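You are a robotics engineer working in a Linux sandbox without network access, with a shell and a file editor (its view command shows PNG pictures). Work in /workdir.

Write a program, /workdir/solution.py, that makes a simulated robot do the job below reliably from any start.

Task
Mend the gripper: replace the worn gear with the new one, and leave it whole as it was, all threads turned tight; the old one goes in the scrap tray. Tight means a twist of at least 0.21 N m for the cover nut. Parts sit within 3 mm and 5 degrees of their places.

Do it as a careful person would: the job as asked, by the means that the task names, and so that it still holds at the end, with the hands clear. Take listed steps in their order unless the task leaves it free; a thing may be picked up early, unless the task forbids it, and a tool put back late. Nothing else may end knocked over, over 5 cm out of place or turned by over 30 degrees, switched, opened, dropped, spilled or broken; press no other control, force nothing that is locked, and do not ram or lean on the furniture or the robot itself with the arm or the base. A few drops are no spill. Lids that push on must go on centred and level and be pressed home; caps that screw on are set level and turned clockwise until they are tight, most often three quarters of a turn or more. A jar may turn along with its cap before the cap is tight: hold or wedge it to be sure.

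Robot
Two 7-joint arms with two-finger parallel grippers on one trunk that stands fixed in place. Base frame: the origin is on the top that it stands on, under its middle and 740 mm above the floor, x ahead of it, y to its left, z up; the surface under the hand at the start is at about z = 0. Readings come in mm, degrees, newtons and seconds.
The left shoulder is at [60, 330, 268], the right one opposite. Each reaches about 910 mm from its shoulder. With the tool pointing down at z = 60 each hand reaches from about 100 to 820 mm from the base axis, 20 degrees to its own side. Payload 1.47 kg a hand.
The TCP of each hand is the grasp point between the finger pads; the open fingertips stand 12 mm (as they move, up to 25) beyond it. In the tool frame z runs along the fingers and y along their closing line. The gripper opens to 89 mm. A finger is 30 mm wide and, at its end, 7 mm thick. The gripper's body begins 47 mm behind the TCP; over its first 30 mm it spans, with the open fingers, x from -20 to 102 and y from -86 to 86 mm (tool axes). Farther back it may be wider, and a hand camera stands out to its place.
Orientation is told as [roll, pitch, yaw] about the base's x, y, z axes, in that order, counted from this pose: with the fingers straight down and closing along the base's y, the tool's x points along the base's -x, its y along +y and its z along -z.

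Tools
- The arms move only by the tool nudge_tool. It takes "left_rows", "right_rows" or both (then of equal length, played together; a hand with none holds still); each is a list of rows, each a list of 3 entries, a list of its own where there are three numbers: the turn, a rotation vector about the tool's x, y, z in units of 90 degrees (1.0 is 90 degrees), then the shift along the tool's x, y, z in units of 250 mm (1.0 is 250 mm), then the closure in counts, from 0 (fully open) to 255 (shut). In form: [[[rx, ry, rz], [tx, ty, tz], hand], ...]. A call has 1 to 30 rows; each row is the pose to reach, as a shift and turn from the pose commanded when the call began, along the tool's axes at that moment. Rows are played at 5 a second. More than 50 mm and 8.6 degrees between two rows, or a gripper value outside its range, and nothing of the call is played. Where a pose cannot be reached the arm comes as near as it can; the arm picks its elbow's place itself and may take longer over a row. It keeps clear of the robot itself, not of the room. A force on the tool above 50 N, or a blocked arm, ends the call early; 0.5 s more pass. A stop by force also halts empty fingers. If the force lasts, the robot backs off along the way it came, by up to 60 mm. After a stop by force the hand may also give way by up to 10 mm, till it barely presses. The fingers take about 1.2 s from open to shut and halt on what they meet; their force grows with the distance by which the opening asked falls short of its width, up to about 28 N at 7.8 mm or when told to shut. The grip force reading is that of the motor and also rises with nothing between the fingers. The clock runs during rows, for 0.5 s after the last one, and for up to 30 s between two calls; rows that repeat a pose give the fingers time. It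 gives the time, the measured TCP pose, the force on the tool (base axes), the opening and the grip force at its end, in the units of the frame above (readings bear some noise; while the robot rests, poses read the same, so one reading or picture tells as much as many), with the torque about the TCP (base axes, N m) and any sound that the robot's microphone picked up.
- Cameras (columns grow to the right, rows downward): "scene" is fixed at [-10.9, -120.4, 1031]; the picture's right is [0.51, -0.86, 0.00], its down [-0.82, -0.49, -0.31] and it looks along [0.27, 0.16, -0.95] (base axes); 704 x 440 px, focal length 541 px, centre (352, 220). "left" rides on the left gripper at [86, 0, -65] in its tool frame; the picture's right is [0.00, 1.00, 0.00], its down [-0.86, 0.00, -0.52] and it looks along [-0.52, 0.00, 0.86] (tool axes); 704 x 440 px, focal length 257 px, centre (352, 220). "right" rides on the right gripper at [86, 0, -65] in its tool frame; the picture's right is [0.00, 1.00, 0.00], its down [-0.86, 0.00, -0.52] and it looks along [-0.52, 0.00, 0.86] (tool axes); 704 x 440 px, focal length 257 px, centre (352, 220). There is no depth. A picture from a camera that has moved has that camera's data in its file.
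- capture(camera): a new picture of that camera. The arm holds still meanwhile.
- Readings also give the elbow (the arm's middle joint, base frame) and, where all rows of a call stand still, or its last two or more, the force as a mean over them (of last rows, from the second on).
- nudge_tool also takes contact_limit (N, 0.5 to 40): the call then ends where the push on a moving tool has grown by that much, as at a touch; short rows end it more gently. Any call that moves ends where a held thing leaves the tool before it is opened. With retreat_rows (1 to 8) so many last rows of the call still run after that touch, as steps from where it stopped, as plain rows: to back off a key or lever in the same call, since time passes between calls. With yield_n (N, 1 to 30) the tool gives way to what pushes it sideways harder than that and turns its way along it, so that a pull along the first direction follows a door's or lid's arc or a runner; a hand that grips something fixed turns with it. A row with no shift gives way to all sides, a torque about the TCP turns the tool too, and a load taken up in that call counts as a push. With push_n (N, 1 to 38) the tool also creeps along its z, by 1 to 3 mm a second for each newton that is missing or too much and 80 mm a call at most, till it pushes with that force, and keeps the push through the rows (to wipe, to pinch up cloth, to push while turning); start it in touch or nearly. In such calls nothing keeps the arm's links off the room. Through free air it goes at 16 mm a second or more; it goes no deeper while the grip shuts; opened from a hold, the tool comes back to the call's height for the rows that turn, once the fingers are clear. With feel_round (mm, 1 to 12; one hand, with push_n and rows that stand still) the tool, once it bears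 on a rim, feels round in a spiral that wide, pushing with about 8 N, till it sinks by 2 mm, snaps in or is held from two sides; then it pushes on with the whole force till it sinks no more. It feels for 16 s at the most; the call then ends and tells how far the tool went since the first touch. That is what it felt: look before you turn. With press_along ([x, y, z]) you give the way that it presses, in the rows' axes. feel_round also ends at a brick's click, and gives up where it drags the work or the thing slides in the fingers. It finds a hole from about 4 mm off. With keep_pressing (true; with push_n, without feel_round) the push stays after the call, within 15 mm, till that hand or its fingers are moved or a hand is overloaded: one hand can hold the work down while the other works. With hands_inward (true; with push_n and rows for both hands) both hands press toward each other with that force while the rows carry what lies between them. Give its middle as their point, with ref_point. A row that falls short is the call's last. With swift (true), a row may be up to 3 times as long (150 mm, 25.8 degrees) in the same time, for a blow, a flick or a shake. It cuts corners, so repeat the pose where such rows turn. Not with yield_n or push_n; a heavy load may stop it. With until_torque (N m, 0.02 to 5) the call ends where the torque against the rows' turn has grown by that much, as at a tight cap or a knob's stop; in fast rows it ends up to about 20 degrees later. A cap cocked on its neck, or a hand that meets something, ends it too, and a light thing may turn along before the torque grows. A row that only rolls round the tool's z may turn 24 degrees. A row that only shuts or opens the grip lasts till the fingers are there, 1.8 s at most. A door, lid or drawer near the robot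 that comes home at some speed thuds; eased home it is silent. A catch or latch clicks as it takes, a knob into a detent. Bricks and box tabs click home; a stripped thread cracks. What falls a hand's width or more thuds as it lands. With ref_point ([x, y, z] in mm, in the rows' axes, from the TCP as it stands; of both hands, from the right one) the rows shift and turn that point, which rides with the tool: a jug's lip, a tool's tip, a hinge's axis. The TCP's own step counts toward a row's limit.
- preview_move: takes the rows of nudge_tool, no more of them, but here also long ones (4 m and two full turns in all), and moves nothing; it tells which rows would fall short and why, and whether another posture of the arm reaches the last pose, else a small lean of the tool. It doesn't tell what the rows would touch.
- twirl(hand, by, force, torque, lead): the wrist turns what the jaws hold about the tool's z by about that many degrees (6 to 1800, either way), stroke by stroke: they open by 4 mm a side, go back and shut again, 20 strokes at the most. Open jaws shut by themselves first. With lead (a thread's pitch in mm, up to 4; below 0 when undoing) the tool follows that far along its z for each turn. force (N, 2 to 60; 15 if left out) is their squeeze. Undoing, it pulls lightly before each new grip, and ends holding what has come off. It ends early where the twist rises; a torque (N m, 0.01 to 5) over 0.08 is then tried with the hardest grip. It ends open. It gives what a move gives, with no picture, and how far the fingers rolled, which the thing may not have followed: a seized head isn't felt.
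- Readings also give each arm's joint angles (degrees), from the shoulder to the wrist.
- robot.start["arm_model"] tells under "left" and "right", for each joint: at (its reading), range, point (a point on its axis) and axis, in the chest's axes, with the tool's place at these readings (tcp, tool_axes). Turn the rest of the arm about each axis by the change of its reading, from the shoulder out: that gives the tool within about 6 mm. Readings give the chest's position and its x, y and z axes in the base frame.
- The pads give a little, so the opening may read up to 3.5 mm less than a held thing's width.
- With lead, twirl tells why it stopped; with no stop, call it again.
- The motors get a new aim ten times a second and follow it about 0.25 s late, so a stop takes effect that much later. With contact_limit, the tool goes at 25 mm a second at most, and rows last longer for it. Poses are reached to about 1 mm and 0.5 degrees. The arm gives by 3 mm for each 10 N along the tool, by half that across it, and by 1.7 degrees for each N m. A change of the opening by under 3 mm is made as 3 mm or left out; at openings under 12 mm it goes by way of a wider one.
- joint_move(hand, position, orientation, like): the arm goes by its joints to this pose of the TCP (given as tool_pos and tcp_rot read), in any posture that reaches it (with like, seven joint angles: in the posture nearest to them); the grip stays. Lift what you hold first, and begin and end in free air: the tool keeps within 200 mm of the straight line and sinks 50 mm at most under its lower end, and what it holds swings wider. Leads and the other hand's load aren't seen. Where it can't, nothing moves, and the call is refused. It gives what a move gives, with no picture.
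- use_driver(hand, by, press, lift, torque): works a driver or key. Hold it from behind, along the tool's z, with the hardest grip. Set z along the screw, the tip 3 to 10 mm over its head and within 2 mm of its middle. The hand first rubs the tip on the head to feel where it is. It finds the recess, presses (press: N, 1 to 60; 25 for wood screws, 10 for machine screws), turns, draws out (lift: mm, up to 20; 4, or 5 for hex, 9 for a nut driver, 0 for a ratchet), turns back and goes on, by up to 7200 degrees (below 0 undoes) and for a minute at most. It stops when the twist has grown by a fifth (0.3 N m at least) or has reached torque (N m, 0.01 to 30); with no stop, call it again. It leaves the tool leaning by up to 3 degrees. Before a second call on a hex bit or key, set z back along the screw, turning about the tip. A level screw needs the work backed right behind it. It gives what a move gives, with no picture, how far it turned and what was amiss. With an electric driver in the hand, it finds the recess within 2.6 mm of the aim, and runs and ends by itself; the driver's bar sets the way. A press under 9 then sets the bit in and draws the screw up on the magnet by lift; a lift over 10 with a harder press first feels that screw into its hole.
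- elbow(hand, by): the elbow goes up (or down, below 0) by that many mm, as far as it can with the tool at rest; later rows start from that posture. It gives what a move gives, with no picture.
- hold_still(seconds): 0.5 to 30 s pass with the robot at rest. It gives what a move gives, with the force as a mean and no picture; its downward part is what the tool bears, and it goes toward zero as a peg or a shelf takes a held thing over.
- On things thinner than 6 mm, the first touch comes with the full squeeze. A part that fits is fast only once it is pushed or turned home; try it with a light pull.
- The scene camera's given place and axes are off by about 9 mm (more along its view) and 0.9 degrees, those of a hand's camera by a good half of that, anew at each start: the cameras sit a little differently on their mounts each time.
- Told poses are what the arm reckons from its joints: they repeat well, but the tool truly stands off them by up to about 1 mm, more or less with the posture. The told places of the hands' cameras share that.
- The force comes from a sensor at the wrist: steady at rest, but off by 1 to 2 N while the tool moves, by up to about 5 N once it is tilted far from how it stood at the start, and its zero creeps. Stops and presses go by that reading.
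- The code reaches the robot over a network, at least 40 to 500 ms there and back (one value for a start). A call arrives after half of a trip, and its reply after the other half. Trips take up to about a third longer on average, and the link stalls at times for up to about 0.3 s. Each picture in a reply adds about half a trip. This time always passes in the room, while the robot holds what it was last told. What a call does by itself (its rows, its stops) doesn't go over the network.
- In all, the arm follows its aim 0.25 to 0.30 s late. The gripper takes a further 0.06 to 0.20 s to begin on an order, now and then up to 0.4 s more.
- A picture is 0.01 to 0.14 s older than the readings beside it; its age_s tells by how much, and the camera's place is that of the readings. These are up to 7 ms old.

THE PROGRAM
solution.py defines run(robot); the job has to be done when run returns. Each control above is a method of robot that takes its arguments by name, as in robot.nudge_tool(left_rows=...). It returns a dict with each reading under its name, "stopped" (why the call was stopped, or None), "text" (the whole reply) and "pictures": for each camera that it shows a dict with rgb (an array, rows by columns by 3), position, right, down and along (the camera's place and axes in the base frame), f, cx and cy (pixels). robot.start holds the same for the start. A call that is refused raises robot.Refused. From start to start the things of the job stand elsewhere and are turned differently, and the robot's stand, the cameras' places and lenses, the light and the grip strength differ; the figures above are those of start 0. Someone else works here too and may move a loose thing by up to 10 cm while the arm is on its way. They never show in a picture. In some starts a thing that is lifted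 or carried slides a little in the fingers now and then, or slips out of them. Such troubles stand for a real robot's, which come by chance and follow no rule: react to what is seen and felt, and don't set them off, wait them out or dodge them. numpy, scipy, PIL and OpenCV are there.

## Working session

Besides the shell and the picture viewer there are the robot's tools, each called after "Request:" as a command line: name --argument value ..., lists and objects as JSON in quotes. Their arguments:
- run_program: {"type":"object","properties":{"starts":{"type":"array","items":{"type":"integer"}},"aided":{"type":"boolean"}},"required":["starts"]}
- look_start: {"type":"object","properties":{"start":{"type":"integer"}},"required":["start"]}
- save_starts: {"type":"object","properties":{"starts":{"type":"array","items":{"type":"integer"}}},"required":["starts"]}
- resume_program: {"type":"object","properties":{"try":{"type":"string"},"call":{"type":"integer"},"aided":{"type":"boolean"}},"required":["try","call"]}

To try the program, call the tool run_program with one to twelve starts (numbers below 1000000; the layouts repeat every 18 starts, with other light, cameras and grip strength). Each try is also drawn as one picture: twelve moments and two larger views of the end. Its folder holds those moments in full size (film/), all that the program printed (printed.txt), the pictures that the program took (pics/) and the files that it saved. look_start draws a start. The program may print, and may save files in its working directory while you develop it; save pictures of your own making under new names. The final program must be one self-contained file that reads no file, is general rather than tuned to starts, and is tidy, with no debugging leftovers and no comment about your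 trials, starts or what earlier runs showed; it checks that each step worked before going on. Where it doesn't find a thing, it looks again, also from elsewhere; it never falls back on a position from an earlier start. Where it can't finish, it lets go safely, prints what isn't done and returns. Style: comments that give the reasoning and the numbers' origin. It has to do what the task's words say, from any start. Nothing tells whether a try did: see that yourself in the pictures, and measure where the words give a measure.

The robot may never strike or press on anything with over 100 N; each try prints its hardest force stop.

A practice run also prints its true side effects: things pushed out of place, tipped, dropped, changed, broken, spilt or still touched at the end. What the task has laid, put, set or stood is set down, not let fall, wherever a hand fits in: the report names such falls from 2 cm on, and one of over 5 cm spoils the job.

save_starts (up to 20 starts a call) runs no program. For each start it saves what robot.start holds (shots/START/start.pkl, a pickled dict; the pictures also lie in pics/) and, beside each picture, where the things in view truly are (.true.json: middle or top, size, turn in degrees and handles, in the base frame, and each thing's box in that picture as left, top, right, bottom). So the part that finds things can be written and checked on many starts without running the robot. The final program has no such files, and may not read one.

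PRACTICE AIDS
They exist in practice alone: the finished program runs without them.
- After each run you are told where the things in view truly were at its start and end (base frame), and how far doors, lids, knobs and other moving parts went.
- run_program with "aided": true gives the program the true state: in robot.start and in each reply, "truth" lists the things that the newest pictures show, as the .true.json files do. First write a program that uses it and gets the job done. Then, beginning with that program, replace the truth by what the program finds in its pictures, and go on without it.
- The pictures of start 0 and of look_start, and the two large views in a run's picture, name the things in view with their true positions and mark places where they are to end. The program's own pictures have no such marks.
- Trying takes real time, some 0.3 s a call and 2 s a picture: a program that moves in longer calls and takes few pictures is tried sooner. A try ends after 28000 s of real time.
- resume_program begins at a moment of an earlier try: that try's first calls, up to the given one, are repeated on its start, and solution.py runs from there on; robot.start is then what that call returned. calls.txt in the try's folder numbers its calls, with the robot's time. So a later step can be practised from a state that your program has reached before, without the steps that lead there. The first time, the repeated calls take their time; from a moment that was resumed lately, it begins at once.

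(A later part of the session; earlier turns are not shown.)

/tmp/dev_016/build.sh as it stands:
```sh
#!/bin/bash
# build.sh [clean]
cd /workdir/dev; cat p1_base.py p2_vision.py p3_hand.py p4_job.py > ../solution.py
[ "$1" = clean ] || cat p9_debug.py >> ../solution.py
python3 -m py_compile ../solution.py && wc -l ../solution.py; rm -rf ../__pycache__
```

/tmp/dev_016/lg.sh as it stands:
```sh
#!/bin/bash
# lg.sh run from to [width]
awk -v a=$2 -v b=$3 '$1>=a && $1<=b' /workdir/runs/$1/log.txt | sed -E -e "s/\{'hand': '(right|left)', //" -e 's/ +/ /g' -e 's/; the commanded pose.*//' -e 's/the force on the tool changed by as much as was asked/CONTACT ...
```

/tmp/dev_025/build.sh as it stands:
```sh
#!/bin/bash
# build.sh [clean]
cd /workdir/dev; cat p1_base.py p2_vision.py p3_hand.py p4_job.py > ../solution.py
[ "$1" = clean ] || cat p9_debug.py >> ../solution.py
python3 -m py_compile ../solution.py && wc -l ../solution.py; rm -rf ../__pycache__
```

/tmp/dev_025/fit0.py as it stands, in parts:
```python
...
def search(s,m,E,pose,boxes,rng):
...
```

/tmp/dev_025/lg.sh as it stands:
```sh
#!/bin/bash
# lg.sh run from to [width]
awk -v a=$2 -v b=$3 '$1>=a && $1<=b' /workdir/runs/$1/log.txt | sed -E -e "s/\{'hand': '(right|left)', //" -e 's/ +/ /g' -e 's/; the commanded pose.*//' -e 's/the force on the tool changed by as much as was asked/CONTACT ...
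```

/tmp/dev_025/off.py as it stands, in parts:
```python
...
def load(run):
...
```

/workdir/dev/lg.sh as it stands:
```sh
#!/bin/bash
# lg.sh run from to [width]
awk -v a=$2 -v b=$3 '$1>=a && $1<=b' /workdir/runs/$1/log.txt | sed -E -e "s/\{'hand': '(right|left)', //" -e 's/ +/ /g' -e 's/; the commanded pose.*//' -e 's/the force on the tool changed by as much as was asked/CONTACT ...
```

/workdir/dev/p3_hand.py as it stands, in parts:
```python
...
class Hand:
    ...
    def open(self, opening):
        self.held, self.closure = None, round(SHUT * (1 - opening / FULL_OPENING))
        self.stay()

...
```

View /workdir/runs/041_start122/film.png

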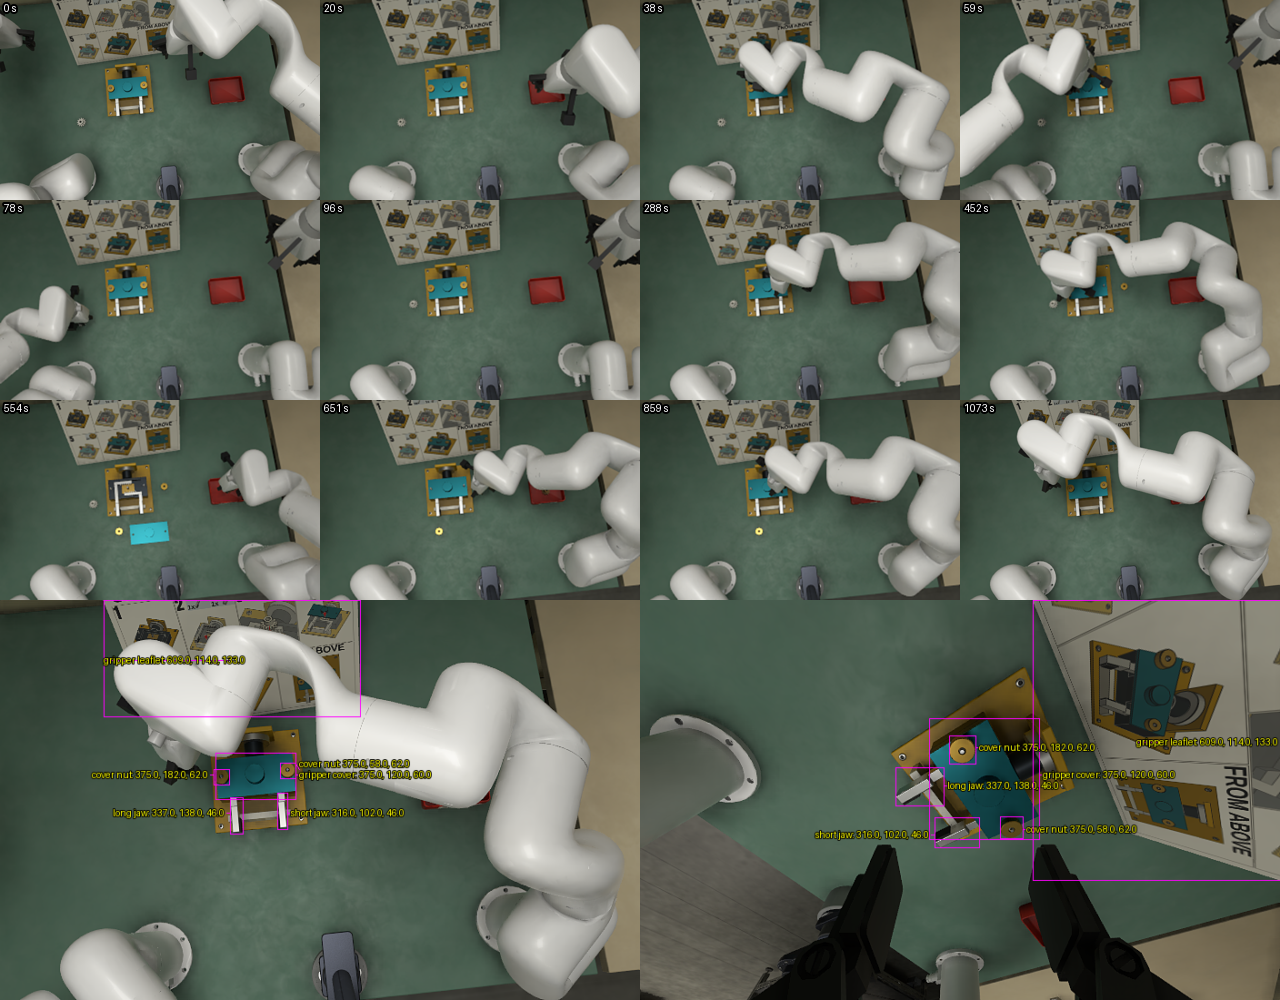

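```bash
cd /workdir; sed -n 260,490p dev/p4_job.py; ls runs/041_start122/pics | grep png | tr '\n' ' '; awk '$2>530 && $2<590' runs/041_start122/calls.txt | grep capture; dev/build.sh
```

```text
        # The told camera places are off by about 5 mm and half a degree. From high up that
        # misplaces the fixture by up to 25 mm, while a fit finds home from 15 mm off.
        guesses = [self.fixture + (x, y, 0, 0, 0, 0) for x, y in itertools.product((0, -15, 15), repeat=2)]
        for rise in (0, 40):
            shots = []
            for y, z, turn in views:
                place = self.on_fixture(y, z + rise)[:3]
                hand.travel(place, hand.facing(place) + hand.sign * turn)
                shots.append(self.look(hand))
            fits = [fit(shots, model, guess, (10, 10, 0.5, 0, 0, 3), (24, 16, 8, 4, 2, 1.5, 1.5), (6, 6, 6, 1, 1, 1))
                    for guess in guesses]
            pose, mount, support = max(fits, key=lambda result: result[2])
            if support > model.enough:
                hand.mount = mount
                return pose
        raise GiveUp(f"the {hand.side} camera's pictures do not fit the gripper")

    def measure(self, shot, thing, pose, slack=3.0):
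        """The pose of a thing that stands level within slack of that pose, and the fit's support."""
        reaches = (3 + 2 * slack, 4, 2, 1.5)
        if thing.model is GEAR:         # one tooth looks like the next: try all phases first
            shifts, reaches = np.arange(-slack, slack + 1, 1.5), (2, 1.5, 1.5)
            pose = best_of([shot], GEAR, [pose + (x, y, 0, 0, 0, turn) for x, y, turn
                                          in itertools.product(shifts, shifts, range(-15, 15, 5))])
        pose, _, support = fit([shot], thing.model, pose, (5, 5, 0, 0, 0, 8 if thing.period else 0), reaches)
        return pose, support

    def spot(self, shot, thing, sure=False):
        """The thing's pose on the table, from that picture; None if it is not there."""
        others = [other for other in self.things if other is not thing and other.pose is not None]
        poses = [pose for pose in shot.blobs(thing.colour, thing.height, thing.size)
                 if all(apart(pose, other.pose) > 15 for other in others if other.colour == thing.colour)
                 and min(apart(pose, hand.shoulder) for hand in self.hands) < FAR]
        if thing.pose is not None:
            poses.sort(key=lambda pose: apart(pose, thing.pose))
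        for pose in poses:
            pose, support = self.measure(shot, thing, pose)
            if support > thing.model.enough or sure and support > FAINT and apart(pose, thing.pose) < 15:
                if thing.oblong and thing.pose is not None:         # keep track of which end is which
                    pose[5] = thing.pose[5] + wrap(pose[5] - thing.pose[5], 180)
                return pose
        return None

    def find(self, hand, thing):
        """Looks at a thing from close by till it is where the hand expects it, since others
        move things. Gives False if it has got out of this hand's reach."""
        height = CARRY_LOW + hand.held.grip_height if hand.held else LOOK_UP
        wider_views = [(120, 0), (120, 100), (220, -100)]       # rise and turn; they span a 10 cm move
        misses, sure = 0, False
        for _ in range(10):
            if not hand.reaches(thing.pose, hand.lean_for(thing.pose)):
                return False
            if misses:
                rise, turn = wider_views[misses - 1]
                place = self.lookout(hand, thing.pose, height + rise)
                self.approach(hand, place, hand.facing(place) + turn)
            else:
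                self.approach(hand, at_height(thing.pose, height), *self.stance(hand, thing))
            pose = self.spot(self.look(hand), thing, sure)
            if pose is None:
                misses += 1
                if misses > len(wider_views):
                    if thing is self.tray:
                        break
                    self.salvage(hand, thing)       # it may have toppled, or the light is poor
                    misses, sure = 0, True
                continue
            settled = misses == 0 and apart(pose, thing.pose) < 15
            thing.pose, misses = pose, 0
            if settled:
                return True
        raise GiveUp(f"the {thing.name} is not to be found")

    def hunt(self, hand, part):
        """The pose of a part that has fallen near its last one. Its height and tilt are not
        known, so it takes three pictures; a second round from higher up sees farther."""
        twins = [twin.pose for twin in self.things if twin is not part and twin.pose is not None
                 and (twin.model is part.model or twin.colour == part.colour)]
        for z in (170, 290):
            place, shots = self.lookout(hand, part.pose, z), []
            for turn in (-70, 0, 70):
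                self.approach(hand, place, hand.facing(place) + turn)
                shots.append(Shot(hand))
            pose = fit_top(shots, part, twins)
            if pose is None and part.model.discs:
                # Its colour also shows on its twins, on the fixture and in the leaflet's pictures,
                # which seem to lie on the table behind it.
                others, headroom = [np.linalg.norm(GRID - twin[:2], axis=2) for twin in twins], self.headroom()
                sights = [headroom[cell_of(GRID + share * (place[:2] - GRID))] for share in np.arange(0, 1, 0.05)]
                clearance = np.min([self.from_fixture(GRID) + 20, *sights, *others], axis=0)
                pose = fit_body(shots, part, clearance > 22)
            if pose is not None:
                if part.oblong:         # keep track of which end is which
                    pose[5] = part.pose[5] + wrap(pose[5] - part.pose[5], 180)
                return pose
        raise GiveUp(f"the {part.name} is not to be found")

    def held_pose(self, hand):
        place, axes = hand.held.in_hand
        return pose_of(hand.p + hand.R @ place, hand.R @ axes)

    def note_grip(self, hand, part, pose):
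        hand.held, part.pose = part, None
        part.in_hand = hand.R.T @ (pose[:3] - hand.p), hand.R.T @ axes_of(pose)

    def sits_in_hand(self, hand):
        """Whether a picture shows the held part where it was gripped, to about 2 mm."""
        part, pose, shot = hand.held, self.held_pose(hand), Shot(hand)
        seen, _, support = fit([shot], part.model, pose, (3, 3, 2, 3, 3, 5 if part.period else 0), (6, 3, 2, 1.5))
        if part.oblong:                 # its round hub may turn in the fingers; the long edges tell by how much
            pose[5] = seen[5]
            self.note_grip(hand, part, pose)
        edges, pixels, _ = shot.trace(part.model, pose)
        moved = shot.project(edges[:, :3] @ axes_of(seen).T + seen[:3]) - pixels
        # So near, a millimetre is over two pixels, and the hand's shadow swallows half of the edges.
        return support > 0.42 and np.sqrt((moved ** 2).sum(axis=1).mean()) < 4.5

    def sits_home(self, part):
        """Whether a look from above shows the part in its place, rather than stuck higher up.
        The pin or the studs fix it sideways, so one picture tells its height."""
        hand, home = self.main, self.home(part)
        hand.travel(at_height(home, part.seat + LOOK_UP - 20), hand.facing(home))
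        shot, fits = Shot(hand), []
        for rise in (0, 5, 10):
            pose = best_of([shot], part.model, [home + (0, 0, rise, 0, 0, turn)
                                                for turn in (range(-15, 15, 5) if part.model is GEAR else [0])])
            fits.append(fit([shot], part.model, pose, (0.5, 0.5, 3, 0, 0, 3 if part.period else 0), (4, 2, 1.5)))
        pose, _, support = max(fits, key=lambda result: result[2])
        return support > 0.4 and np.linalg.norm(pose[:3] - home[:3]) < 2.5      # within the 3 mm allowed

    # ------------------------------------------------------------------------ handling

    def reach_for(self, hand, part, yaw, lean=0.0):
        """Brings the open fingers round the part. Gives False if they meet something."""
        # If tool or part is aslant, a finger's lower corner drops by half its width times the sine.
        tip = part.grip_height - tip_reach(part.width) + 13 * math.sin(math.radians(lean + tilt_of(part.pose)))
        place = part.pose[:3] + tip * axes_of(part.pose)[:, 2] - tip_reach(part.width) * tool_axes(yaw, lean)[:, 2]
        if part.pose[2] < 5:
            place += self.sidestep(part, yaw)
        hand.open(part.width + 20)
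        hand.travel(at_height(place, max(place[2] + 30, LOOK_UP)), yaw, lean)
        if hand.follow([place], yaw, lean, step=5, contact_limit=8):
            self.obstructed.append((part.pose, yaw))
            return False
        return True

    def grip(self, hand, part, yaw, lean=0.0):
        """Gives whether the fingers hold the part."""
        if self.reach_for(hand, part, yaw, lean):
            hand.shut()
            if -4 < hand.opening - part.width < 2:      # the pads give by up to 3.5 mm
                centred = part.pose[:3] - hand.R[:, 1] * ((part.pose[:3] - hand.p) @ hand.R[:, 1])
                self.note_grip(hand, part, np.r_[centred, part.pose[3:]])
                return True
        self.let_go(hand, part)
        return False

    def let_go(self, hand, part):
        hand.open(part.width + 20)
        hand.go([at_height(hand.p, max(LOOK_UP, hand.p[2] + 45))], step=20)

    def pick(self, part):
        """The main hand takes a part from the table, upright. What it cannot reach so is
        first laid within its reach."""
        for _ in range(ATTEMPTS):
            if not (self.main.reaches(part.pose) and self.find(self.main, part) and self.main.reaches(part.pose)):
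                self.bring_near(part)
            elif self.grip(self.main, part, self.main.yaw):
                if abs(part.in_hand[0][0]) < 3:
                    return
                self.put_aside(self.main)       # where there is room to take it by its middle
        raise GiveUp(f"the {part.name} cannot be gripped")

    def bring_near(self, part):
        hand = self.main if apart(part.pose, self.main.shoulder) < NEAR else self.helper
        if hand is self.helper:
            self.rest(self.main)
            if not hand.mount.any():
                self.calibrate(hand, PLATE, ((0, 200, -90), (0, 140, 0), (0, 140, 90)))
        if not self.find(hand, part):
            raise GiveUp(f"the {part.name} is out of reach")
        yaw, lean = self.stance(hand, part)
        if self.grip(hand, part, yaw, lean):
            self.put_aside(hand, lean)
        if hand is self.helper:
            self.rest(hand)

    def lift_out(self, hand):
        """Straight up till the held part is off its pin or studs, and gently: it may bind."""
        rise = CARRY_HIGH - self.held_pose(hand)[2]
        if rise > 2 and hand.shift(rise, step=3, contact_limit=15):
            raise GiveUp(f"the {hand.held.name} is stuck")

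    def carry(self, hand, spot, yaw, lean=0.0):
        """Takes the held part over that spot, no higher than it must be, lest it fall far."""
        line = self.route(hand, spot, lean)
        over = self.from_fixture(line) < max(hand.held.radius, 30) + 8
        heights = np.where(over[:-1] | over[1:], CARRY_HIGH, CARRY_LOW)
        rise = heights[0] - self.held_pose(hand)[2]
        if abs(rise) > 2:
            hand.go([hand.p + rise * UP], step=15)
        if heights[0] < heights[-1] and abs(wrap(yaw - hand.yaw)) > 30:     # a long turn is made low down
            hand.go([hand.aim_p], yaw)
        offset = tool_axes(yaw, lean) @ hand.held.in_hand[0]
        way = [at_height(place, z) - offset for *ends, z in zip(line, line[1:], heights) for place in ends]
        hand.go(way, yaw, lean, step=20)

    def lower(self, hand, foot):
        """Down till the held part touches. Gives how far above that height its foot is then."""
        def gap():
            return self.held_pose(hand)[2] - foot
        # On the move the force reads up to 2 N amiss, so 3.5 N is the lightest sure touch.
        if gap() < 26 or not hand.shift(14 - gap(), step=5, contact_limit=5):
            hand.shift(-5 - gap(), step=2, contact_limit=3.5)
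        return gap()

    def lay_down(self, hand, lean=0.0):
        """Sets the held part on bare table."""
        part = hand.held
        for _ in range(ATTEMPTS):
            spot = self.free_spot(part, hand, lean)
            yaws = hand.facing(spot) + np.array([0] if lean else range(-120, 121, 15))
            if part.oblong:
                yaws = hand.yaw + spot[5] - self.held_pose(hand)[5] + np.array([0, 180])
            self.carry(hand, spot, self.roomiest(hand, part, spot, yaws), lean)
            if self.lower(hand, 0) < 13:        # it may have slid down by the fingers' overlap
                pose = self.held_pose(hand)
                part.pose = level_pose(pose, 0, pose[5])
                self.let_go(hand, part)
                return
            self.table[np.linalg.norm(GRID - spot[:2], axis=2) < part.radius + 20] = False     # taken since
000_left.png 000_right.png 000_scene.png 009_left.png 010_right.png 014_right.png 017_right.png 019_right.png 023_right.png 025_right.png 028_right.png 032_right.png 039_left.png 041_left.png 044_left.png 046_left.png 121_right.png 130_right.png 131_right.png 134_right.png 136_right.png 144_right.png 154_right.png 157_right.png 159_right.png 167_right.png 177_right.png 179_right.png 187_right.png 210_right.png 212_right.png 220_right.png 241_right.png 97 552.5 s capture
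105 563.8 s capture
106 564.0 s capture
109 569.0 s capture
111 575.0 s capture
118 588.2 s capture
1476 ../solution.py
```

Request:
run_program --starts '[120]'

```text
start 120: the program ran to its end; ended at 324 s after 72 calls; force stops 0; side effects: none; picture: runs/042_start120/film.png
truly, at the start (base frame, mm): short jaw middle [316.0, 102.0, 46.0], turned -90.0 degrees; long jaw middle [337.0, 137.0, 46.0], turned -90.0 degrees; new gear middle [397.0, 278.0, 11.0], turned 144.0 degrees; gripper cover middle [375.0, 120.0, 60.0], turned -90.0 degrees; cover nut middle [375.0, 182.0, 63.0], turned -90.0 degrees; cover nut middle [375.0, 58.0, 63.0], turned -90.0 degrees; grip scrap top [335.0, -260.0, 4.0], turned -90.0 degrees; gripper leaflet middle [590.0, 6.0, 133.0], turned -110.0 degrees; scrap tray middle [335.0, -260.0, 15.0], turned -90.0 degrees
truly, at the end (base frame, mm): short jaw middle [316.0, 102.0, 46.0], turned -90.0 degrees; long jaw middle [337.0, 137.0, 46.0], turned -90.0 degrees; new gear middle [343.0, 260.0, 11.0], turned 138.0 degrees; gripper cover middle [375.0, 120.0, 60.0], turned -90.0 degrees; cover nut middle [375.0, 182.0, 63.0], turned -90.0 degrees; cover nut middle [347.0, -20.0, 8.0], turned -12.0 degrees; grip scrap top [335.0, -260.0, 4.0], turned -90.0 degrees; gripper leaflet middle [590.0, 6.0, 133.0], turned -110.0 degrees; scrap tray middle [335.0, -260.0, 15.0], turned -90.0 degrees
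Stopped: the right arm's way is not free (the arm fell short). Not done: take off the second nut, take off the cover, scrap the worn gear, put in the new gear, check the jaws, put on the cover, screw on the first nut, screw on the second nut.
calls 72 t 324.1
```

```bash
cd /workdir; dev/lg.sh 042_start120 30 75 420 | grep -v " fit "; ls -la runs/041_start122/pics | grep -c png; grep -n capture runs/041_start122/calls.txt | sed -n 12,24p
```

```text
 31 58.4 . nudge l 14r p [374.6, 120.1, 139.4] [0.3, 0.1, -123.4] w 88.9 g 0.0 F [0.0, 0.2, -0.3] Tz 0.0 e 566 q [23, -10, 11, 144, 3, 46, 88] 
 32 58.4 < calibrate [376.63 119.04 -0.02 0. 0. -0.34]
 32 58.4 > find (left,new gear) 
 32 58.4 > approach (left,[395.73 273.82 115. ],245.50,0.00) 
 33 61.3 . nudge l 7r p [395.6, 274.0, 114.8] [-0.1, -0.4, -114.8] w 88.9 g 0.0 F [0.0, 0.1, 0.4] Tz 0.0 e 565 q [15, -14, -6, 152, -2, 42, 76] 
 34 61.3 > spot (shot34,new gear,False) 
 34 61.3 < spot [398. 277.21 0. 0. 0. -6.46]
 34 61.3 < find True
 34 61.3 > grip (left,new gear,246.13,0.00) 
 34 61.3 > reach_for (left,new gear,246.13,0.00) 
 35 63.8 . nudge l 2r p [395.6, 273.7, 114.9] [0.0, -0.3, -114.5] w 37.8 g 0.0 F [-0.2, 0.4, 0.1] Tz -0.01 e 565 q [15, -14, -6, 152, -2, 42, 76] 
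 36 64.8 . nudge l 2r p [397.9, 277.4, 114.6] [-0.1, 0.4, -114.0] w 37.8 g 0.0 F [-0.1, 0.3, 0.0] Tz 0.0 e 565 q [14, -14, -6, 152, -2, 42, 77] 
 37 68.9 . nudge l 17r {'contact_limit': 8} p [398.5, 276.7, 37.0] [-0.1, 0.4, -114.0] w 37.8 g 0.1 F [0.1, 0.2, 0.2] Tz 0.0 e 561 q [14, 0, -5, 155, -1, 25, 76] 
 37 68.9 < reach_for True
 38 70.5 . nudge l 2r p [397.7, 277.3, 36.9] [-0.1, 0.0, -113.6] w 17.6 g 25.4 F [0.1, 0.4, 0.3] Tz 0.0 e 561 q [14, 0, -6, 155, 0, 25, 75] 
 38 70.5 < grip True
 38 70.5 > put_aside (left,0.00) 
 38 70.5 > lay_down (left,0.00) 
 38 70.5 > free_spot (new gear,left,0.00) 
 38 70.5 < free_spot [344. 260. 0. 0. 0. -6.46]
 38 70.5 > carry (left,[344. 260. 0. 0. 0. -6.46],241.16,0.00) 
 39 72.6 . nudge l 4r p [397.5, 277.6, 74.9] [-0.1, -0.1, -113.6] w 17.6 g 25.8 F [0.4, 0.6, -0.1] Tz 0.0 e 565 q [14, -8, -5, 154, -1, 33, 76] 
 40 74.0 . nudge l 4r p [344.2, 259.8, 74.7] [-0.1, -0.1, -118.8] w 17.6 g 26.2 F [-0.1, -0.1, -0.1] Tz -0.01 e 563 q [16, -17, -3, 164, -1, 34, 76] 
 40 74.0 > lower (left,0) 
 41 75.9 . nudge l 6r {'contact_limit': 5} p [343.8, 260.1, 50.8] [-0.1, -0.1, -118.8] w 17.6 g 26.6 F [0.0, 0.5, 0.2] Tz 0.0 e 566 q [16, -12, -3, 164, -1, 28, 76] 
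 42 78.5 . nudge l 11r {'contact_limit': 3.5} p [344.6, 259.6, 36.8] [-0.1, -0.1, -118.8] w 17.6 g 26.1 F [-0.2, 0.0, 0.7] Tz 0.0 e 566 q [16, -9, -3, 165, -1, 24, 75] stop@10: CONTACT
 42 78.5 < lower -0.10
 42 78.5 > let_go (left,new gear) 
 43 79.9 . nudge l 2r p [344.6, 259.6, 36.8] [-0.1, -0.1, -118.8] w 37.4 g 0.0 F [0.1, 0.1, 0.2] Tz 0.0 e 566 q [16, -9, -3, 165, -1, 24, 75] 
 44 81.6 . nudge l 5r p [344.0, 260.0, 115.3] [-0.1, -0.1, -118.8] w 37.4 g 0.1 F [0.1, 0.0, -0.2] Tz 0.0 e 556 q [15, -25, -2, 161, -1, 44, 76] 
 44 81.6 > rest (left) 
 45 84.2 . nudge l 9r p [342.8, 260.6, 379.5] [0.0, -0.1, -118.9] w 37.4 g 0.1 F [0.2, 0.5, -0.3] Tz -0.01 e 538 q [15, -35, -1, 123, 0, 92, 75] 
 46 89.4 . nudge l 23r p [281.8, 516.4, 379.6] [-0.2, -0.1, 89.9] w 37.4 g 0.0 F [0.4, 0.2, -0.1] Tz 0.0 e 416 q [52, -68, -38, 118, -40, 117, -76] 
 46 89.4 > unscrew (first nut) 
 46 89.4 > reach_for (right,first nut,230.94) 
 47 91.3 . nudge r 2r p [351.2, -329.6, 379.9] [0.1, 0.2, -49.9] w 47.2 g 0.1 F [-0.3, 0.3, 0.1] Tz 0.0 e 404 q [96, -71, -38, 118, -42, 120, -73] 
 48 96.0 . nudge r 20r p [374.4, 58.8, 115.1] [0.0, 0.1, -128.8] w 47.2 g 0.1 F [-0.2, 0.2, -0.1] Tz 0.0 e 507 q [170, -32, -113, 117, -36, 55, 25] 
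 49 98.2 . nudge r 8r {'contact_limit': 8} p [374.7, 59.0, 83.2] [0.0, 0.1, -128.8] w 47.2 g 0.1 F [-0.1, 0.2, 0.1] Tz 0.0 e 489 q [171, -37, -115, 118, -43, 53, 29] 
 49 98.2 < reach_for True
 50 165.6 . twirl r 0r 'by': -1800.0, 'force': 40, 'lead': -1.0} p [374.8, 57.7, 85.8] [-0.1, 0.3, 70.7] w 41.3 g 0.0 F [0.1, 0.3, -0.4] Tz 0.0 e 388 q [163, -65, -94, 115, -69, 76, -157] fingers rolled: -920.0 | strokes: 6
 50 165.6 > centre_on_nut (first nut,57.56) 
 51 171.3 . nudge r 25r p [374.6, 57.8, 85.8] [0.2, 0.1, -94.5] w 41.3 g 0.1 F [-0.3, 0.2, -0.5] Tz 0.0 e 473 q [167, -42, -109, 118, -49, 58, -1] 
 52 173.1 . nudge r 6r p [374.7, 58.2, 85.4] [-0.1, -0.3, -128.9] w 41.3 g 0.1 F [-0.3, 0.3, -0.3] Tz 0.01 e 486 q [170, -38, -113, 118, -44, 55, 30] 
 53 240.9 . twirl r 0r 'by': -1420.0, 'force': 40, 'lead': -1.0} p [374.7, 58.2, 88.7] [-0.5, -0.1, 70.9] w 42.1 g 0.1 F [-0.5, 0.3, -0.3] Tz 0.01 e 389 q [162, -65, -94, 115, -69, 76, -157] fingers rolled: -920.0 | strokes: 6
 53 240.9 > centre_on_nut (first nut,60.11) 
 54 246.6 . nudge r 25r p [375.2, 58.0, 88.5] [-0.1, 0.1, -94.5] w 42.1 g 0.1 F [-0.3, 0.5, -0.6] Tz 0.01 e 473 q [167, -42, -109, 117, -49, 58, -2] 
 55 248.4 . nudge r 6r p [374.9, 57.9, 88.2] [-0.1, 0.0, -129.2] w 42.1 g 0.1 F [-0.5, 0.3, -0.4] Tz 0.0 e 488 q [170, -38, -113, 118, -43, 54, 30] 
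 56 295.1 . twirl r 0r 'by': -500.0, 'force': 40, 'lead': -1.0} p [375.0, 58.0, 89.4] [0.1, 0.1, -94.2] w 41.3 g 0.0 F [-0.2, 0.0, -0.4] Tz 0.01 e 468 q [166, -44, -107, 117, -51, 59, -1] fingers rolled: -420.0 | strokes: 5 | stopped: it turns too hard, or the strokes slip, at about 0.50 N m
 56 295.1 > centre_on_nut (first nut,61.00) 
 57 297.1 . nudge r 7r p [374.9, 58.3, 89.1] [0.1, 0.0, -129.0] w 41.3 g 0.1 F [-0.1, -0.1, -0.3] Tz 0.01 e 483 q [169, -39, -111, 118, -45, 56, 31] 
 57 297.1 > pull_off (first nut) 
 58 298.8 . nudge r 2r p [375.1, 58.0, 89.0] [0.2, 0.0, -129.0] w 28.1 g 25.8 F [0.4, -0.7, -0.2] Tz 0.02 e 483 q [169, -39, -111, 118, -45, 56, 31] 
 59 301.5 . nudge r 10r {'contact_limit': 8} p [374.8, 58.4, 93.2] [0.3, 0.1, -69.0] w 27.7 g 25.8 F [-0.1, -0.1, -1.0] Tz 0.02 e 453 q [164, -49, -103, 116, -55, 63, -24] 
 60 303.0 . nudge r 4r {'contact_limit': 8} p [374.6, 58.3, 98.3] [0.3, 0.1, -68.9] w 27.7 g 26.0 F [-0.4, -0.2, -1.0] Tz 0.0 e 455 q [164, -48, -102, 116, -54, 64, -24] 
 60 303.0 < pull_off True
 60 303.0 > put_aside (right) 
 60 303.0 > lift_out (right) 
 61 304.8 . nudge r 6r {'contact_limit': 15} p [375.5, 58.4, 112.1] [0.3, 0.1, -68.9] w 27.7 g 26.1 F [-0.4, 0.2, -0.9] Tz 0.01 e 459 q [163, -48, -101, 116, -53, 65, -25] 
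 61 304.8 > lay_down (right,0.00) 
 61 304.8 > free_spot (first nut,right,0.00) 
 61 304.8 < free_spot [348. -20. 0. 0. 0. -0.]
 61 304.8 > carry (right,[348. -20. 0. 0. 0. -0.],287.09,0.00) 
 62 307.7 . nudge r 8r p [347.4, -20.1, 66.5] [-0.1, 0.0, -73.1] w 27.7 g 26.3 F [-0.3, 0.4, -1.0] Tz 0.01 e 471 q [148, -45, -98, 134, -57, 56, -20] 
 62 307.7 > lower (right,0) 
 63 309.5 . nudge r 6r {'contact_limit': 5} p [347.3, -19.9, 41.5] [-0.1, 0.0, -73.1] w 27.7 g 26.0 F [-0.2, 0.3, -0.8] Tz 0.0 e 463 q [151, -46, -103, 134, -61, 53, -18] 
 64 311.9 . nudge r 11r {'contact_limit': 3.5} p [348.2, -19.8, 29.6] [-0.1, 0.0, -73.1] w 27.7 g 25.6 F [-0.3, 0.0, 0.2] Tz 0.01 e 459 q [153, -47, -106, 134, -62, 52, -17] stop@9: CONTACT
 64 311.9 < lower 1.40
 64 311.9 > let_go (right,first nut) 
 65 313.4 . nudge r 2r p [347.2, -20.0, 29.7] [-0.1, 0.0, -73.1] w 46.8 g 0.0 F [-0.5, 0.1, -0.2] Tz 0.01 e 459 q [152, -47, -106, 134, -62, 52, -17] 
 66 315.2 . nudge r 6r p [346.9, -20.4, 114.8] [-0.1, 0.0, -73.1] w 46.8 g 0.1 F [-0.4, 0.2, -0.4] Tz 0.01 e 484 q [142, -43, -88, 132, -51, 61, -23] 
 66 315.2 > unscrew (second nut) 
 66 315.2 > reach_for (right,second nut,238.40) 
 67 316.2 . nudge r 2r p [346.8, -20.3, 114.8] [-0.1, 0.0, -73.1] w 46.8 g 0.1 F [-0.5, 0.2, -0.4] Tz 0.01 e 484 q [142, -43, -88, 132, -51, 61, -23] 
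 68 318.2 . nudge r 8r p [367.2, 124.5, 114.9] [-0.2, -0.1, -107.8] w 46.8 g 0.0 F [-0.4, 0.2, -0.2] Tz 0.01 e 376 q [175, -68, -93, 102, -68, 83, 23] right hand out of reach, approached as far as the arm can: row 6 (row 6: joint 1 at its end (1 is at the shoulder); short by 29.0 mm and 7.0 degrees)
 69 319.0 . nudge r 13r {'contact_limit': 15} p [368.0, 124.9, 115.3] [-0.2, -0.1, -108.3] w 46.8 g 0.0 F [-0.1, 0.2, -0.3] Tz 0.0 e 373 q [175, -69, -92, 102, -69, 84, 24] right hand out of reach, approached as far as the arm can: row 1 (row 1: joint 1 at its end (1 is at the shoulder); short by 4.0 mm and 1.0 degrees)
 69 319.0 ! reach_for GiveUp("the right arm's way is not free (the arm fell short)")
 69 319.0 ! unscrew GiveUp("the right arm's way is not free (the arm fell short)")
 69 319.0 > stand_down () 
 70 320.4 . nudge r 2r p [368.1, 125.0, 115.4] [-0.1, 0.0, -108.3] w 62.0 g 0.0 F [-0.2, 0.2, -0.2] Tz 0.01 e 373 q [175, -69, -92, 102, -69, 84, 24] 
 71 322.3 . nudge r 8r p [369.9, 123.8, 212.0] [0.0, 0.1, -108.2] w 62.0 g 0.1 F [-0.1, 0.4, -0.4] Tz 0.0 e 447 q [176, -52, -93, 96, -52, 84, 16] right hand out of reach, approached as far as the arm can: row 6 (row 6: joint 1 at its end (1 is at the shoulder); short by 19.0 mm and 0.0 degrees)
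 72 324.1 . nudge r 10r {'contact_limit': 15} p [371.1, 123.6, 235.1] [-0.1, 0.2, -108.8] w 62.0 g 0.2 F [-0.4, -0.2, -0.7] Tz 0.01 e 445 q [176, -53, -90, 93, -53, 88, 17] right hand out of reach, approached as far as the arm can: row 6 (row 6: joint 1 at its end (1 is at the shoulder); short by 4.0 mm and 0.0 degrees)
33
34:34 65.7 s capture
36:36 69.9 s capture
97:97 552.5 s capture
105:105 563.8 s capture
106:106 564.0 s capture
109:109 569.0 s capture
111:111 575.0 s capture
118:118 588.2 s capture
128:128 601.9 s capture
131:131 608.2 s capture
133:133 614.0 s capture
140:140 627.3 s capture
150:150 641.8 s capture
```

View /workdir/runs/041_start122/pics/131_right.png

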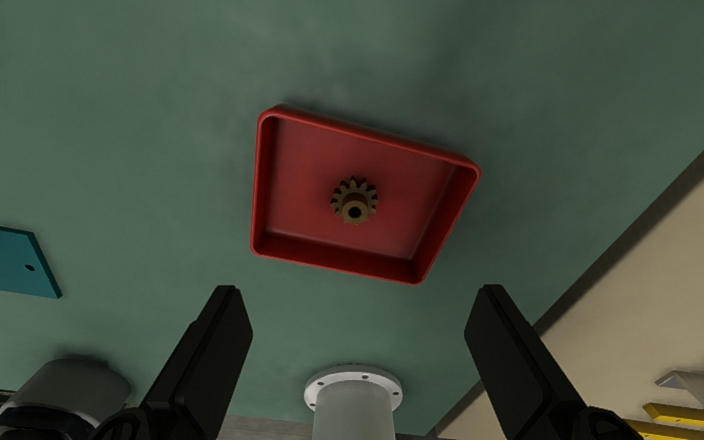

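```bash
cd /workdir; cat > /tmp/scan.py <<'E'
import re,glob,numpy as np,pickle
d=pickle.load(open('/workdir/shots/0/start.pkl','rb'))
print(d['arm_model']['right'])
for f in sorted(glob.glob('/workdir/runs/*/log.txt')):
    if int(f.split('/')[-2][:3])<30: continue
    Q={'l':[],'r':[]}; short=0
    for l in open(f):
        m=re.search(r'\. \w+ ([lr]) .* e (\d+) q \[(.*?)\]',l)
        if m: Q[m[1]].append([int(x) for x in m[3].split(',')]+[int(m[2])])
        short+='out of reach' in l
    s=f.split('/')[-2]
    for k in Q:
        q=np.array(Q[k])
        if len(q)>100 or (len(q) and abs(q[:,0]).max()>130): s+=f" {k} n{len(q)} q1 {q[:,0].min()}..{q[:,0].max()} q2 {q[:,1].min()}..{q[:,1].max()} q3 {q[:,2].min()}..{q[:,2].max()} q5 {q[:,4].min()}..{q[:,4].max()} e{q[:,7].min()}"
    print(s,'SHORT %d'%short if short else '')
E
python3 /tmp/scan.py; dev/lg.sh 042_start120 0 30 260 | grep "\. nudge r"
```

```text
{'at': [42.67, -13.22, -4.42, 120.74, -1.06, 72.41, -141.16], 'range': [[-175.0, 175.0], [-116.0, 118.0], [-175.0, 175.0], [-3.0, 181.0], [-175.0, 175.0], [-95.0, 178.0], [-175.0, 175.0]], 'point': [[60.0, -330.0, 0.0], [60.0, -330.0, 0.0], [10.7, -375.4, 285.3], [50.9, -343.9, 297.2], [325.0, -126.2, 267.8], [325.0, -126.2, 267.8], [384.3, -78.7, 170.9]], 'axis': [[0.0, 0.0, 1.0], [-0.6778, 0.7353, 0.0], [-0.1682, -0.155, 0.9735], [-0.6206, 0.7839, 0.0176], [0.7442, 0.596, -0.3016], [-0.6251, 0.7806, -0.0001], [0.0005, 0.0003, -1.0]], 'slides': [False, False, False, False, False, False, False], 'tcp': [384.4, -78.7, 21.1], 'tool_axes': [[-1.0, 0.0026, -0.0005], [0.0026, 1.0, 0.0003], [0.0005, 0.0003, -1.0]]}
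033_start64 r n195 q1 -87..82 q2 -59..75 q3 -38..152 q5 -45..59 e386 
033_start65 r n168 q1 -3..69 q2 -44..56 q3 -13..77 q5 -53..19 e395 
033_start66 r n181 q1 -10..110 q2 -71..60 q3 -65..84 q5 -45..37 e383 SHORT 1
033_start67 r n161 q1 -46..110 q2 -64..48 q3 -42..105 q5 -46..40 e432 
033_start68 r n166 q1 -2..89 q2 -58..60 q3 -40..63 q5 -47..18 e387 
033_start69 r n196 q1 -58..102 q2 -61..49 q3 -39..126 q5 -56..36 e439 
033_start70 
033_start71 r n153 q1 -89..83 q2 -65..52 q3 -38..153 q5 -45..57 e365 
033_start72 r n159 q1 -20..71 q2 -50..57 q3 -35..69 q5 -48..10 e396 
033_start73 r n153 q1 -76..38 q2 -58..24 q3 -38..55 q5 -33..17 e460 
033_start74 r n177 q1 -82..70 q2 -58..43 q3 -31..138 q5 -46..56 e394 
033_start75 r n163 q1 -146..92 q2 -64..76 q3 -39..167 q5 -69..54 e362 SHORT 1
035_start55 r n160 q1 -33..78 q2 -81..23 q3 -39..69 q5 -48..22 e359 SHORT 1
035_start66 r n168 q1 -10..110 q2 -71..60 q3 -65..60 q5 -44..37 e383 SHORT 1
035_start70 r n171 q1 -9..91 q2 -60..61 q3 -42..59 q5 -45..21 e381 SHORT 1
035_start73 r n158 q1 -76..41 q2 -57..23 q3 -38..55 q5 -33..17 e461 
036_start76 r n155 q1 -88..74 q2 -59..36 q3 -37..153 q5 -45..60 e390 
036_start77 r n164 q1 -90..92 q2 -64..46 q3 -39..147 q5 -44..69 e383 
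036_start78 r n163 q1 -90..78 q2 -57..40 q3 -37..154 q5 -46..56 e399 
036_start79 r n153 q1 -88..76 q2 -66..52 q3 -38..153 q5 -46..59 e359 
036_start80 r n159 q1 -108..69 q2 -52..79 q3 -3..153 q5 -75..54 e336 SHORT 2
036_start81 r n168 q1 -162..94 q2 -63..80 q3 -46..162 q5 -47..36 e364 SHORT 1
036_start82 r n165 q1 -92..88 q2 -60..72 q3 -38..153 q5 -70..61 e365 SHORT 1
036_start83 r n156 q1 -5..70 q2 -44..52 q3 -17..76 q5 -49..10 e410 
036_start84 r n170 q1 -9..111 q2 -69..60 q3 -66..58 q5 -45..38 e386 
036_start85 
036_start86 r n155 q1 -3..107 q2 -67..60 q3 -61..63 q5 -47..34 e385 
036_start87 r n173 q1 -98..106 q2 -62..68 q3 -44..164 q5 -68..61 e380 
037_start85 r n167 q1 -61..102 q2 -61..48 q3 -38..113 q5 -46..51 e444 
037_start88 r n156 q1 -16..92 q2 -60..61 q3 -43..66 q5 -46..20 e380 
037_start89 r n152 q1 -83..81 q2 -65..52 q3 -38..136 q5 -45..56 e366 
037_start90 r n154 q1 -22..85 q2 -57..57 q3 -38..69 q5 -48..18 e400 
037_start91 r n155 q1 -33..80 q2 -81..23 q3 -40..70 q5 -48..21 e359 SHORT 1
037_start92 r n190 q1 -124..72 q2 -54..63 q3 -37..151 q5 -54..55 e373 
037_start93 r n165 q1 -87..79 q2 -58..34 q3 -38..152 q5 -43..61 e393 
037_start94 r n172 q1 -90..94 q2 -64..72 q3 -39..153 q5 -45..56 e386 
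037_start95 r n171 q1 -100..83 q2 -57..72 q3 -38..152 q5 -69..60 e366 SHORT 1
037_start96 r n175 q1 -89..70 q2 -57..36 q3 -35..154 q5 -45..57 e398 
037_start97 r n174 q1 -88..94 q2 -66..52 q3 -39..152 q5 -46..56 e360 
037_start98 r n165 q1 -98..69 q2 -60..44 q3 -2..152 q5 -46..57 e385 
039_start85 r n172 q1 -138..54 q2 -55..54 q3 24..166 q5 -37..85 e408 
040_start100 r n175 q1 -81..71 q2 -60..45 q3 -37..136 q5 -46..56 e390 
040_start101 r n176 q1 1..94 q2 -45..52 q3 -45..76 q5 -53..20 e409 
040_start102 r n179 q1 -4..102 q2 -67..60 q3 -55..82 q5 -44..30 e384 
040_start103 r n162 q1 -52..115 q2 -63..48 q3 -52..111 q5 -46..55 e438 
040_start104 r n156 q1 -3..99 q2 -63..60 q3 -51..66 q5 -48..26 e383 
040_start105 r n169 q1 -98..108 q2 -63..49 q3 -46..164 q5 -44..64 e413 
040_start106 r n159 q1 -13..86 q2 -58..60 q3 -38..64 q5 -44..17 e384 
040_start107 r n153 q1 -89..78 q2 -62..35 q3 -37..153 q5 -44..60 e377 
040_start108 r n167 q1 -24..93 q2 -63..58 q3 -44..70 q5 -48..22 e397 
040_start109 r n219 q1 -14..83 q2 -82..29 q3 -54..50 q5 -48..58 e354 SHORT 1
040_start110 r n153 q1 -75..81 q2 -57..43 q3 -38..130 q5 -46..57 e400 
040_start99 r n156 q1 -2..97 q2 -65..60 q3 -49..66 q5 -48..25 e384 
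042_start120 r n40 q1 49..176 q2 -71..30 q3 -115..3 q5 -69..14 e373 SHORT 4
 3 4.1 . nudge r 2r p [378.4, -100.9, 380.3] [0.0, 0.0, 0.0] w 88.9 g 0.1 F [-0.2, 0.1, -0.1] Tz 0.0 e 564 q [53, -16, -14, 108, -4, 88, -140] 
 4 5.9 . nudge r 6r p [259.3, -189.7, 379.4] [0.1, -0.1, -9.9] w 88.9 g 0.0 F [-0.1, 0.1, 0.0] Tz 0.0 e 513 q [49, -45, -8, 128, -5, 96, -128] 
 8 13.9 . nudge r 15r p [370.2, 115.3, 219.5] [0.1, -0.1, -5.0] w 88.9 g 0.0 F [0.1, 0.0, 0.2] Tz -0.01 e 539 q [53, 14, 3, 101, -1, 65, -119] 
 10 16.1 . nudge r 6r p [369.6, 52.1, 125.3] [-0.1, 0.1, -19.1] w 88.9 g 0.0 F [0.0, -0.2, 0.0] Tz 0.0 e 545 q [54, 12, -3, 120, 1, 48, -111] 
 12 19.4 . nudge r 12r p [370.9, 176.6, 125.3] [-0.1, -0.2, -91.6] w 88.9 g 0.1 F [-0.3, -0.2, 0.1] Tz 0.0 e 496 q [65, 30, -8, 94, 5, 57, -33] 
 14 20.6 . nudge r 2r p [371.0, 176.5, 150.2] [-0.1, -0.1, -91.5] w 88.9 g 0.1 F [0.1, 0.0, 0.0] Tz 0.0 e 502 q [65, 28, -8, 92, 4, 60, -33] 
 15 23.4 . nudge r 11r p [370.0, 24.7, 149.7] [-0.3, -0.2, -161.0] w 88.9 g 0.1 F [-0.2, 0.1, -0.1] Tz 0.0 e 554 q [70, 6, -22, 124, 3, 51, 27] 
 17 26.7 . nudge r 12r p [370.2, 177.1, 149.2] [0.0, 0.1, 128.6] w 88.9 g 0.0 F [-0.1, 0.0, 0.0] Tz 0.0 e 497 q [79, 30, -26, 92, 14, 61, 101] 
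 19 29.1 . nudge r 7r p [370.5, 113.9, 125.0] [-0.3, 0.1, 164.9] w 88.9 g 0.0 F [0.0, 0.1, 0.0] Tz 0.0 e 524 q [74, 21, -21, 109, 10, 52, 64] 
 21 33.2 . nudge r 3r p [370.6, 114.0, 169.7] [-0.3, 0.1, 164.9] w 88.9 g 0.0 F [-0.1, 0.0, -0.1] Tz -0.01 e 532 q [74, 18, -21, 106, 7, 58, 65] 
 22 36.3 . nudge r 12r p [374.7, 120.3, 169.7] [0.0, 0.2, 89.8] w 88.9 g 0.1 F [0.0, 0.2, 0.1] Tz 0.0 e 525 q [84, 21, -32, 103, 13, 60, 137] 
 24 38.7 . nudge r 8r p [374.5, 120.5, 380.5] [0.0, 0.2, 89.9] w 88.9 g 0.1 F [-0.1, -0.3, -0.1] Tz -0.01 e 529 q [81, 20, -35, 70, 11, 94, 138] 
 25 44.4 . nudge r 25r p [356.9, -217.3, 380.2] [0.2, -0.1, -105.0] w 88.9 g 0.1 F [-0.5, 0.1, -0.1] Tz 0.0 e 493 q [91, -48, -40, 118, -30, 101, -20] 
 26 46.8 . nudge r 9r p [351.1, -329.7, 380.0] [0.2, 0.2, -49.8] w 88.9 g 0.0 F [-0.2, 0.1, 0.1] Tz 0.0 e 403 q [96, -71, -38, 118, -42, 120, -73] 
```

```bash
cd /workdir; grep -H "out of reach" runs/03[3-7]*/log.txt runs/040*/log.txt | sed -E -e 's/ +/ /g' -e 's/runs\///' -e 's/ w [0-9.]+ g.* e / e /' -e 's/(right|left) hand out of reach, approached as far as the arm can//' | cut -c1-260; for r in 036_start81 033_start75 036_start87 040_start105; do echo $r; grep -nE "\. \w+ r " runs/$r/log.txt | sed -E -e 's/ +/ /g' -e 's/ w [0-9.]+ g.* e / e /' -e "s/\{.*\}//" | awk -F'q \\[' '{split($2,a,","); if (a[3]>155 || a[1]<-130) print}' | cut -c1-150 | head -12; done
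```

```text
033_start66/log.txt: 47 96.7 . elbow l 0r {'hand': 'left', 'by': 200} p [281.6, 515.5, 380.2] [0.1, 0.0, 90.1] e 530 q [-11, -38, -18, 123, -11, 94, -116] : row 1
033_start75/log.txt: 108 600.5 . elbow r 0r {'hand': 'right', 'by': 200} p [233.6, -259.1, 114.9] [0.1, -10.9, -158.0] e 516 q [-146, 43, 167, 170, -9, 64, 8] : row 1
035_start55/log.txt: 26 50.4 . elbow r 0r {'hand': 'right', 'by': 200} p [298.5, -496.5, 378.9] [0.0, 0.4, -84.9] e 535 q [-16, -36, -13, 123, -7, 93, -121] : row 1
035_start66/log.txt: 47 95.9 . elbow l 0r {'hand': 'left', 'by': 200} p [281.8, 516.1, 380.1] [-0.1, 0.1, 90.2] e 530 q [-12, -38, -18, 123, -11, 93, -117] : row 1
035_start70/log.txt: 143 702.2 . elbow l 0r {'hand': 'left', 'by': 200} p [282.3, 516.0, 380.0] [0.1, -0.2, 90.2] e 530 q [-11, -38, -18, 123, -11, 94, -116] : row 1
036_start80/log.txt: 72 501.7 . elbow r 0r {'hand': 'right', 'by': 200} p [234.0, -260.6, 75.1] [0.0, -10.9, -158.2] e 372 q [-99, 73, 111, 168, -58, 85, 47] : row 1
036_start80/log.txt: 86 526.6 . elbow r 0r {'hand': 'right', 'by': 200} p [275.3, 119.7, 169.6] [-0.1, 0.2, 89.9] e 488 q [-6, 40, 84, 113, -44, 69, -175] : row 1
036_start81/log.txt: 122 611.3 . elbow r 0r {'hand': 'right', 'by': 200} p [347.5, -380.0, 380.9] [0.0, 0.0, -59.7] e 531 q [-162, 37, 162, 122, -11, 93, -117] : row 1
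036_start82/log.txt: 134 662.9 . elbow r 0r {'hand': 'right', 'by': 200} p [274.9, 119.8, 169.6] [-0.2, 0.1, 89.9] e 489 q [-6, 40, 84, 113, -44, 69, -175] : row 1
037_start91/log.txt: 26 43.2 . elbow r 0r {'hand': 'right', 'by': 200} p [297.4, -495.9, 381.5] [-0.1, -0.3, -84.9] e 534 q [-15, -36, -12, 123, -8, 93, -121] : row 1
037_start95/log.txt: 128 617.7 . elbow r 0r {'hand': 'right', 'by': 200} p [274.7, 119.9, 169.6] [0.2, 0.0, 89.9] e 490 q [-6, 40, 84, 113, -43, 68, -175] : row 1
040_start109/log.txt: 26 44.8 . elbow r 0r {'hand': 'right', 'by': 200} p [298.4, -495.8, 380.1] [0.0, -0.1, -84.7] e 530 q [-6, -38, -18, 123, -11, 94, -117] : row 1
036_start81
256: 122 611.3 . elbow r 0r  p [347.5, -380.0, 380.9] [0.0, 0.0, -59.7] e 531 q [-162, 37, 162, 122, -11, 93, -117] right hand out of reach, approache
033_start75
222: 108 600.5 . elbow r 0r  p [233.6, -259.1, 114.9] [0.1, -10.9, -158.0] e 516 q [-146, 43, 167, 170, -9, 64, 8] right hand out of reach, approached
230: 111 603.1 . nudge r 3r p [234.0, -259.3, 169.2] [0.0, -10.7, -157.9] e 491 q [-136, 51, 160, 163, -14, 78, 15] 
036_start87
436: 209 1090.4 . twirl r 0r  p [274.9, 232.0, 84.3] [1.5, -0.1, 0.3] e 482 q [-98, -34, 164, 96, 12, 50, -119] fingers rolled: 789.0 | strokes: 6
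439: 211 1162.7 . twirl r 0r  p [275.4, 232.3, 83.8] [0.1, -1.0, -2.7] e 479 q [-98, -35, 164, 94, 10, 52, -114] fingers rolled: 793.0 | strokes: 6
040_start105
444: 208 1095.1 . twirl r 0r  p [274.9, 231.6, 84.3] [-0.4, -0.4, 11.1] e 478 q [-98, -35, 164, 94, 10, 53, -128] fingers rolled: 778.0 | strokes: 6
```

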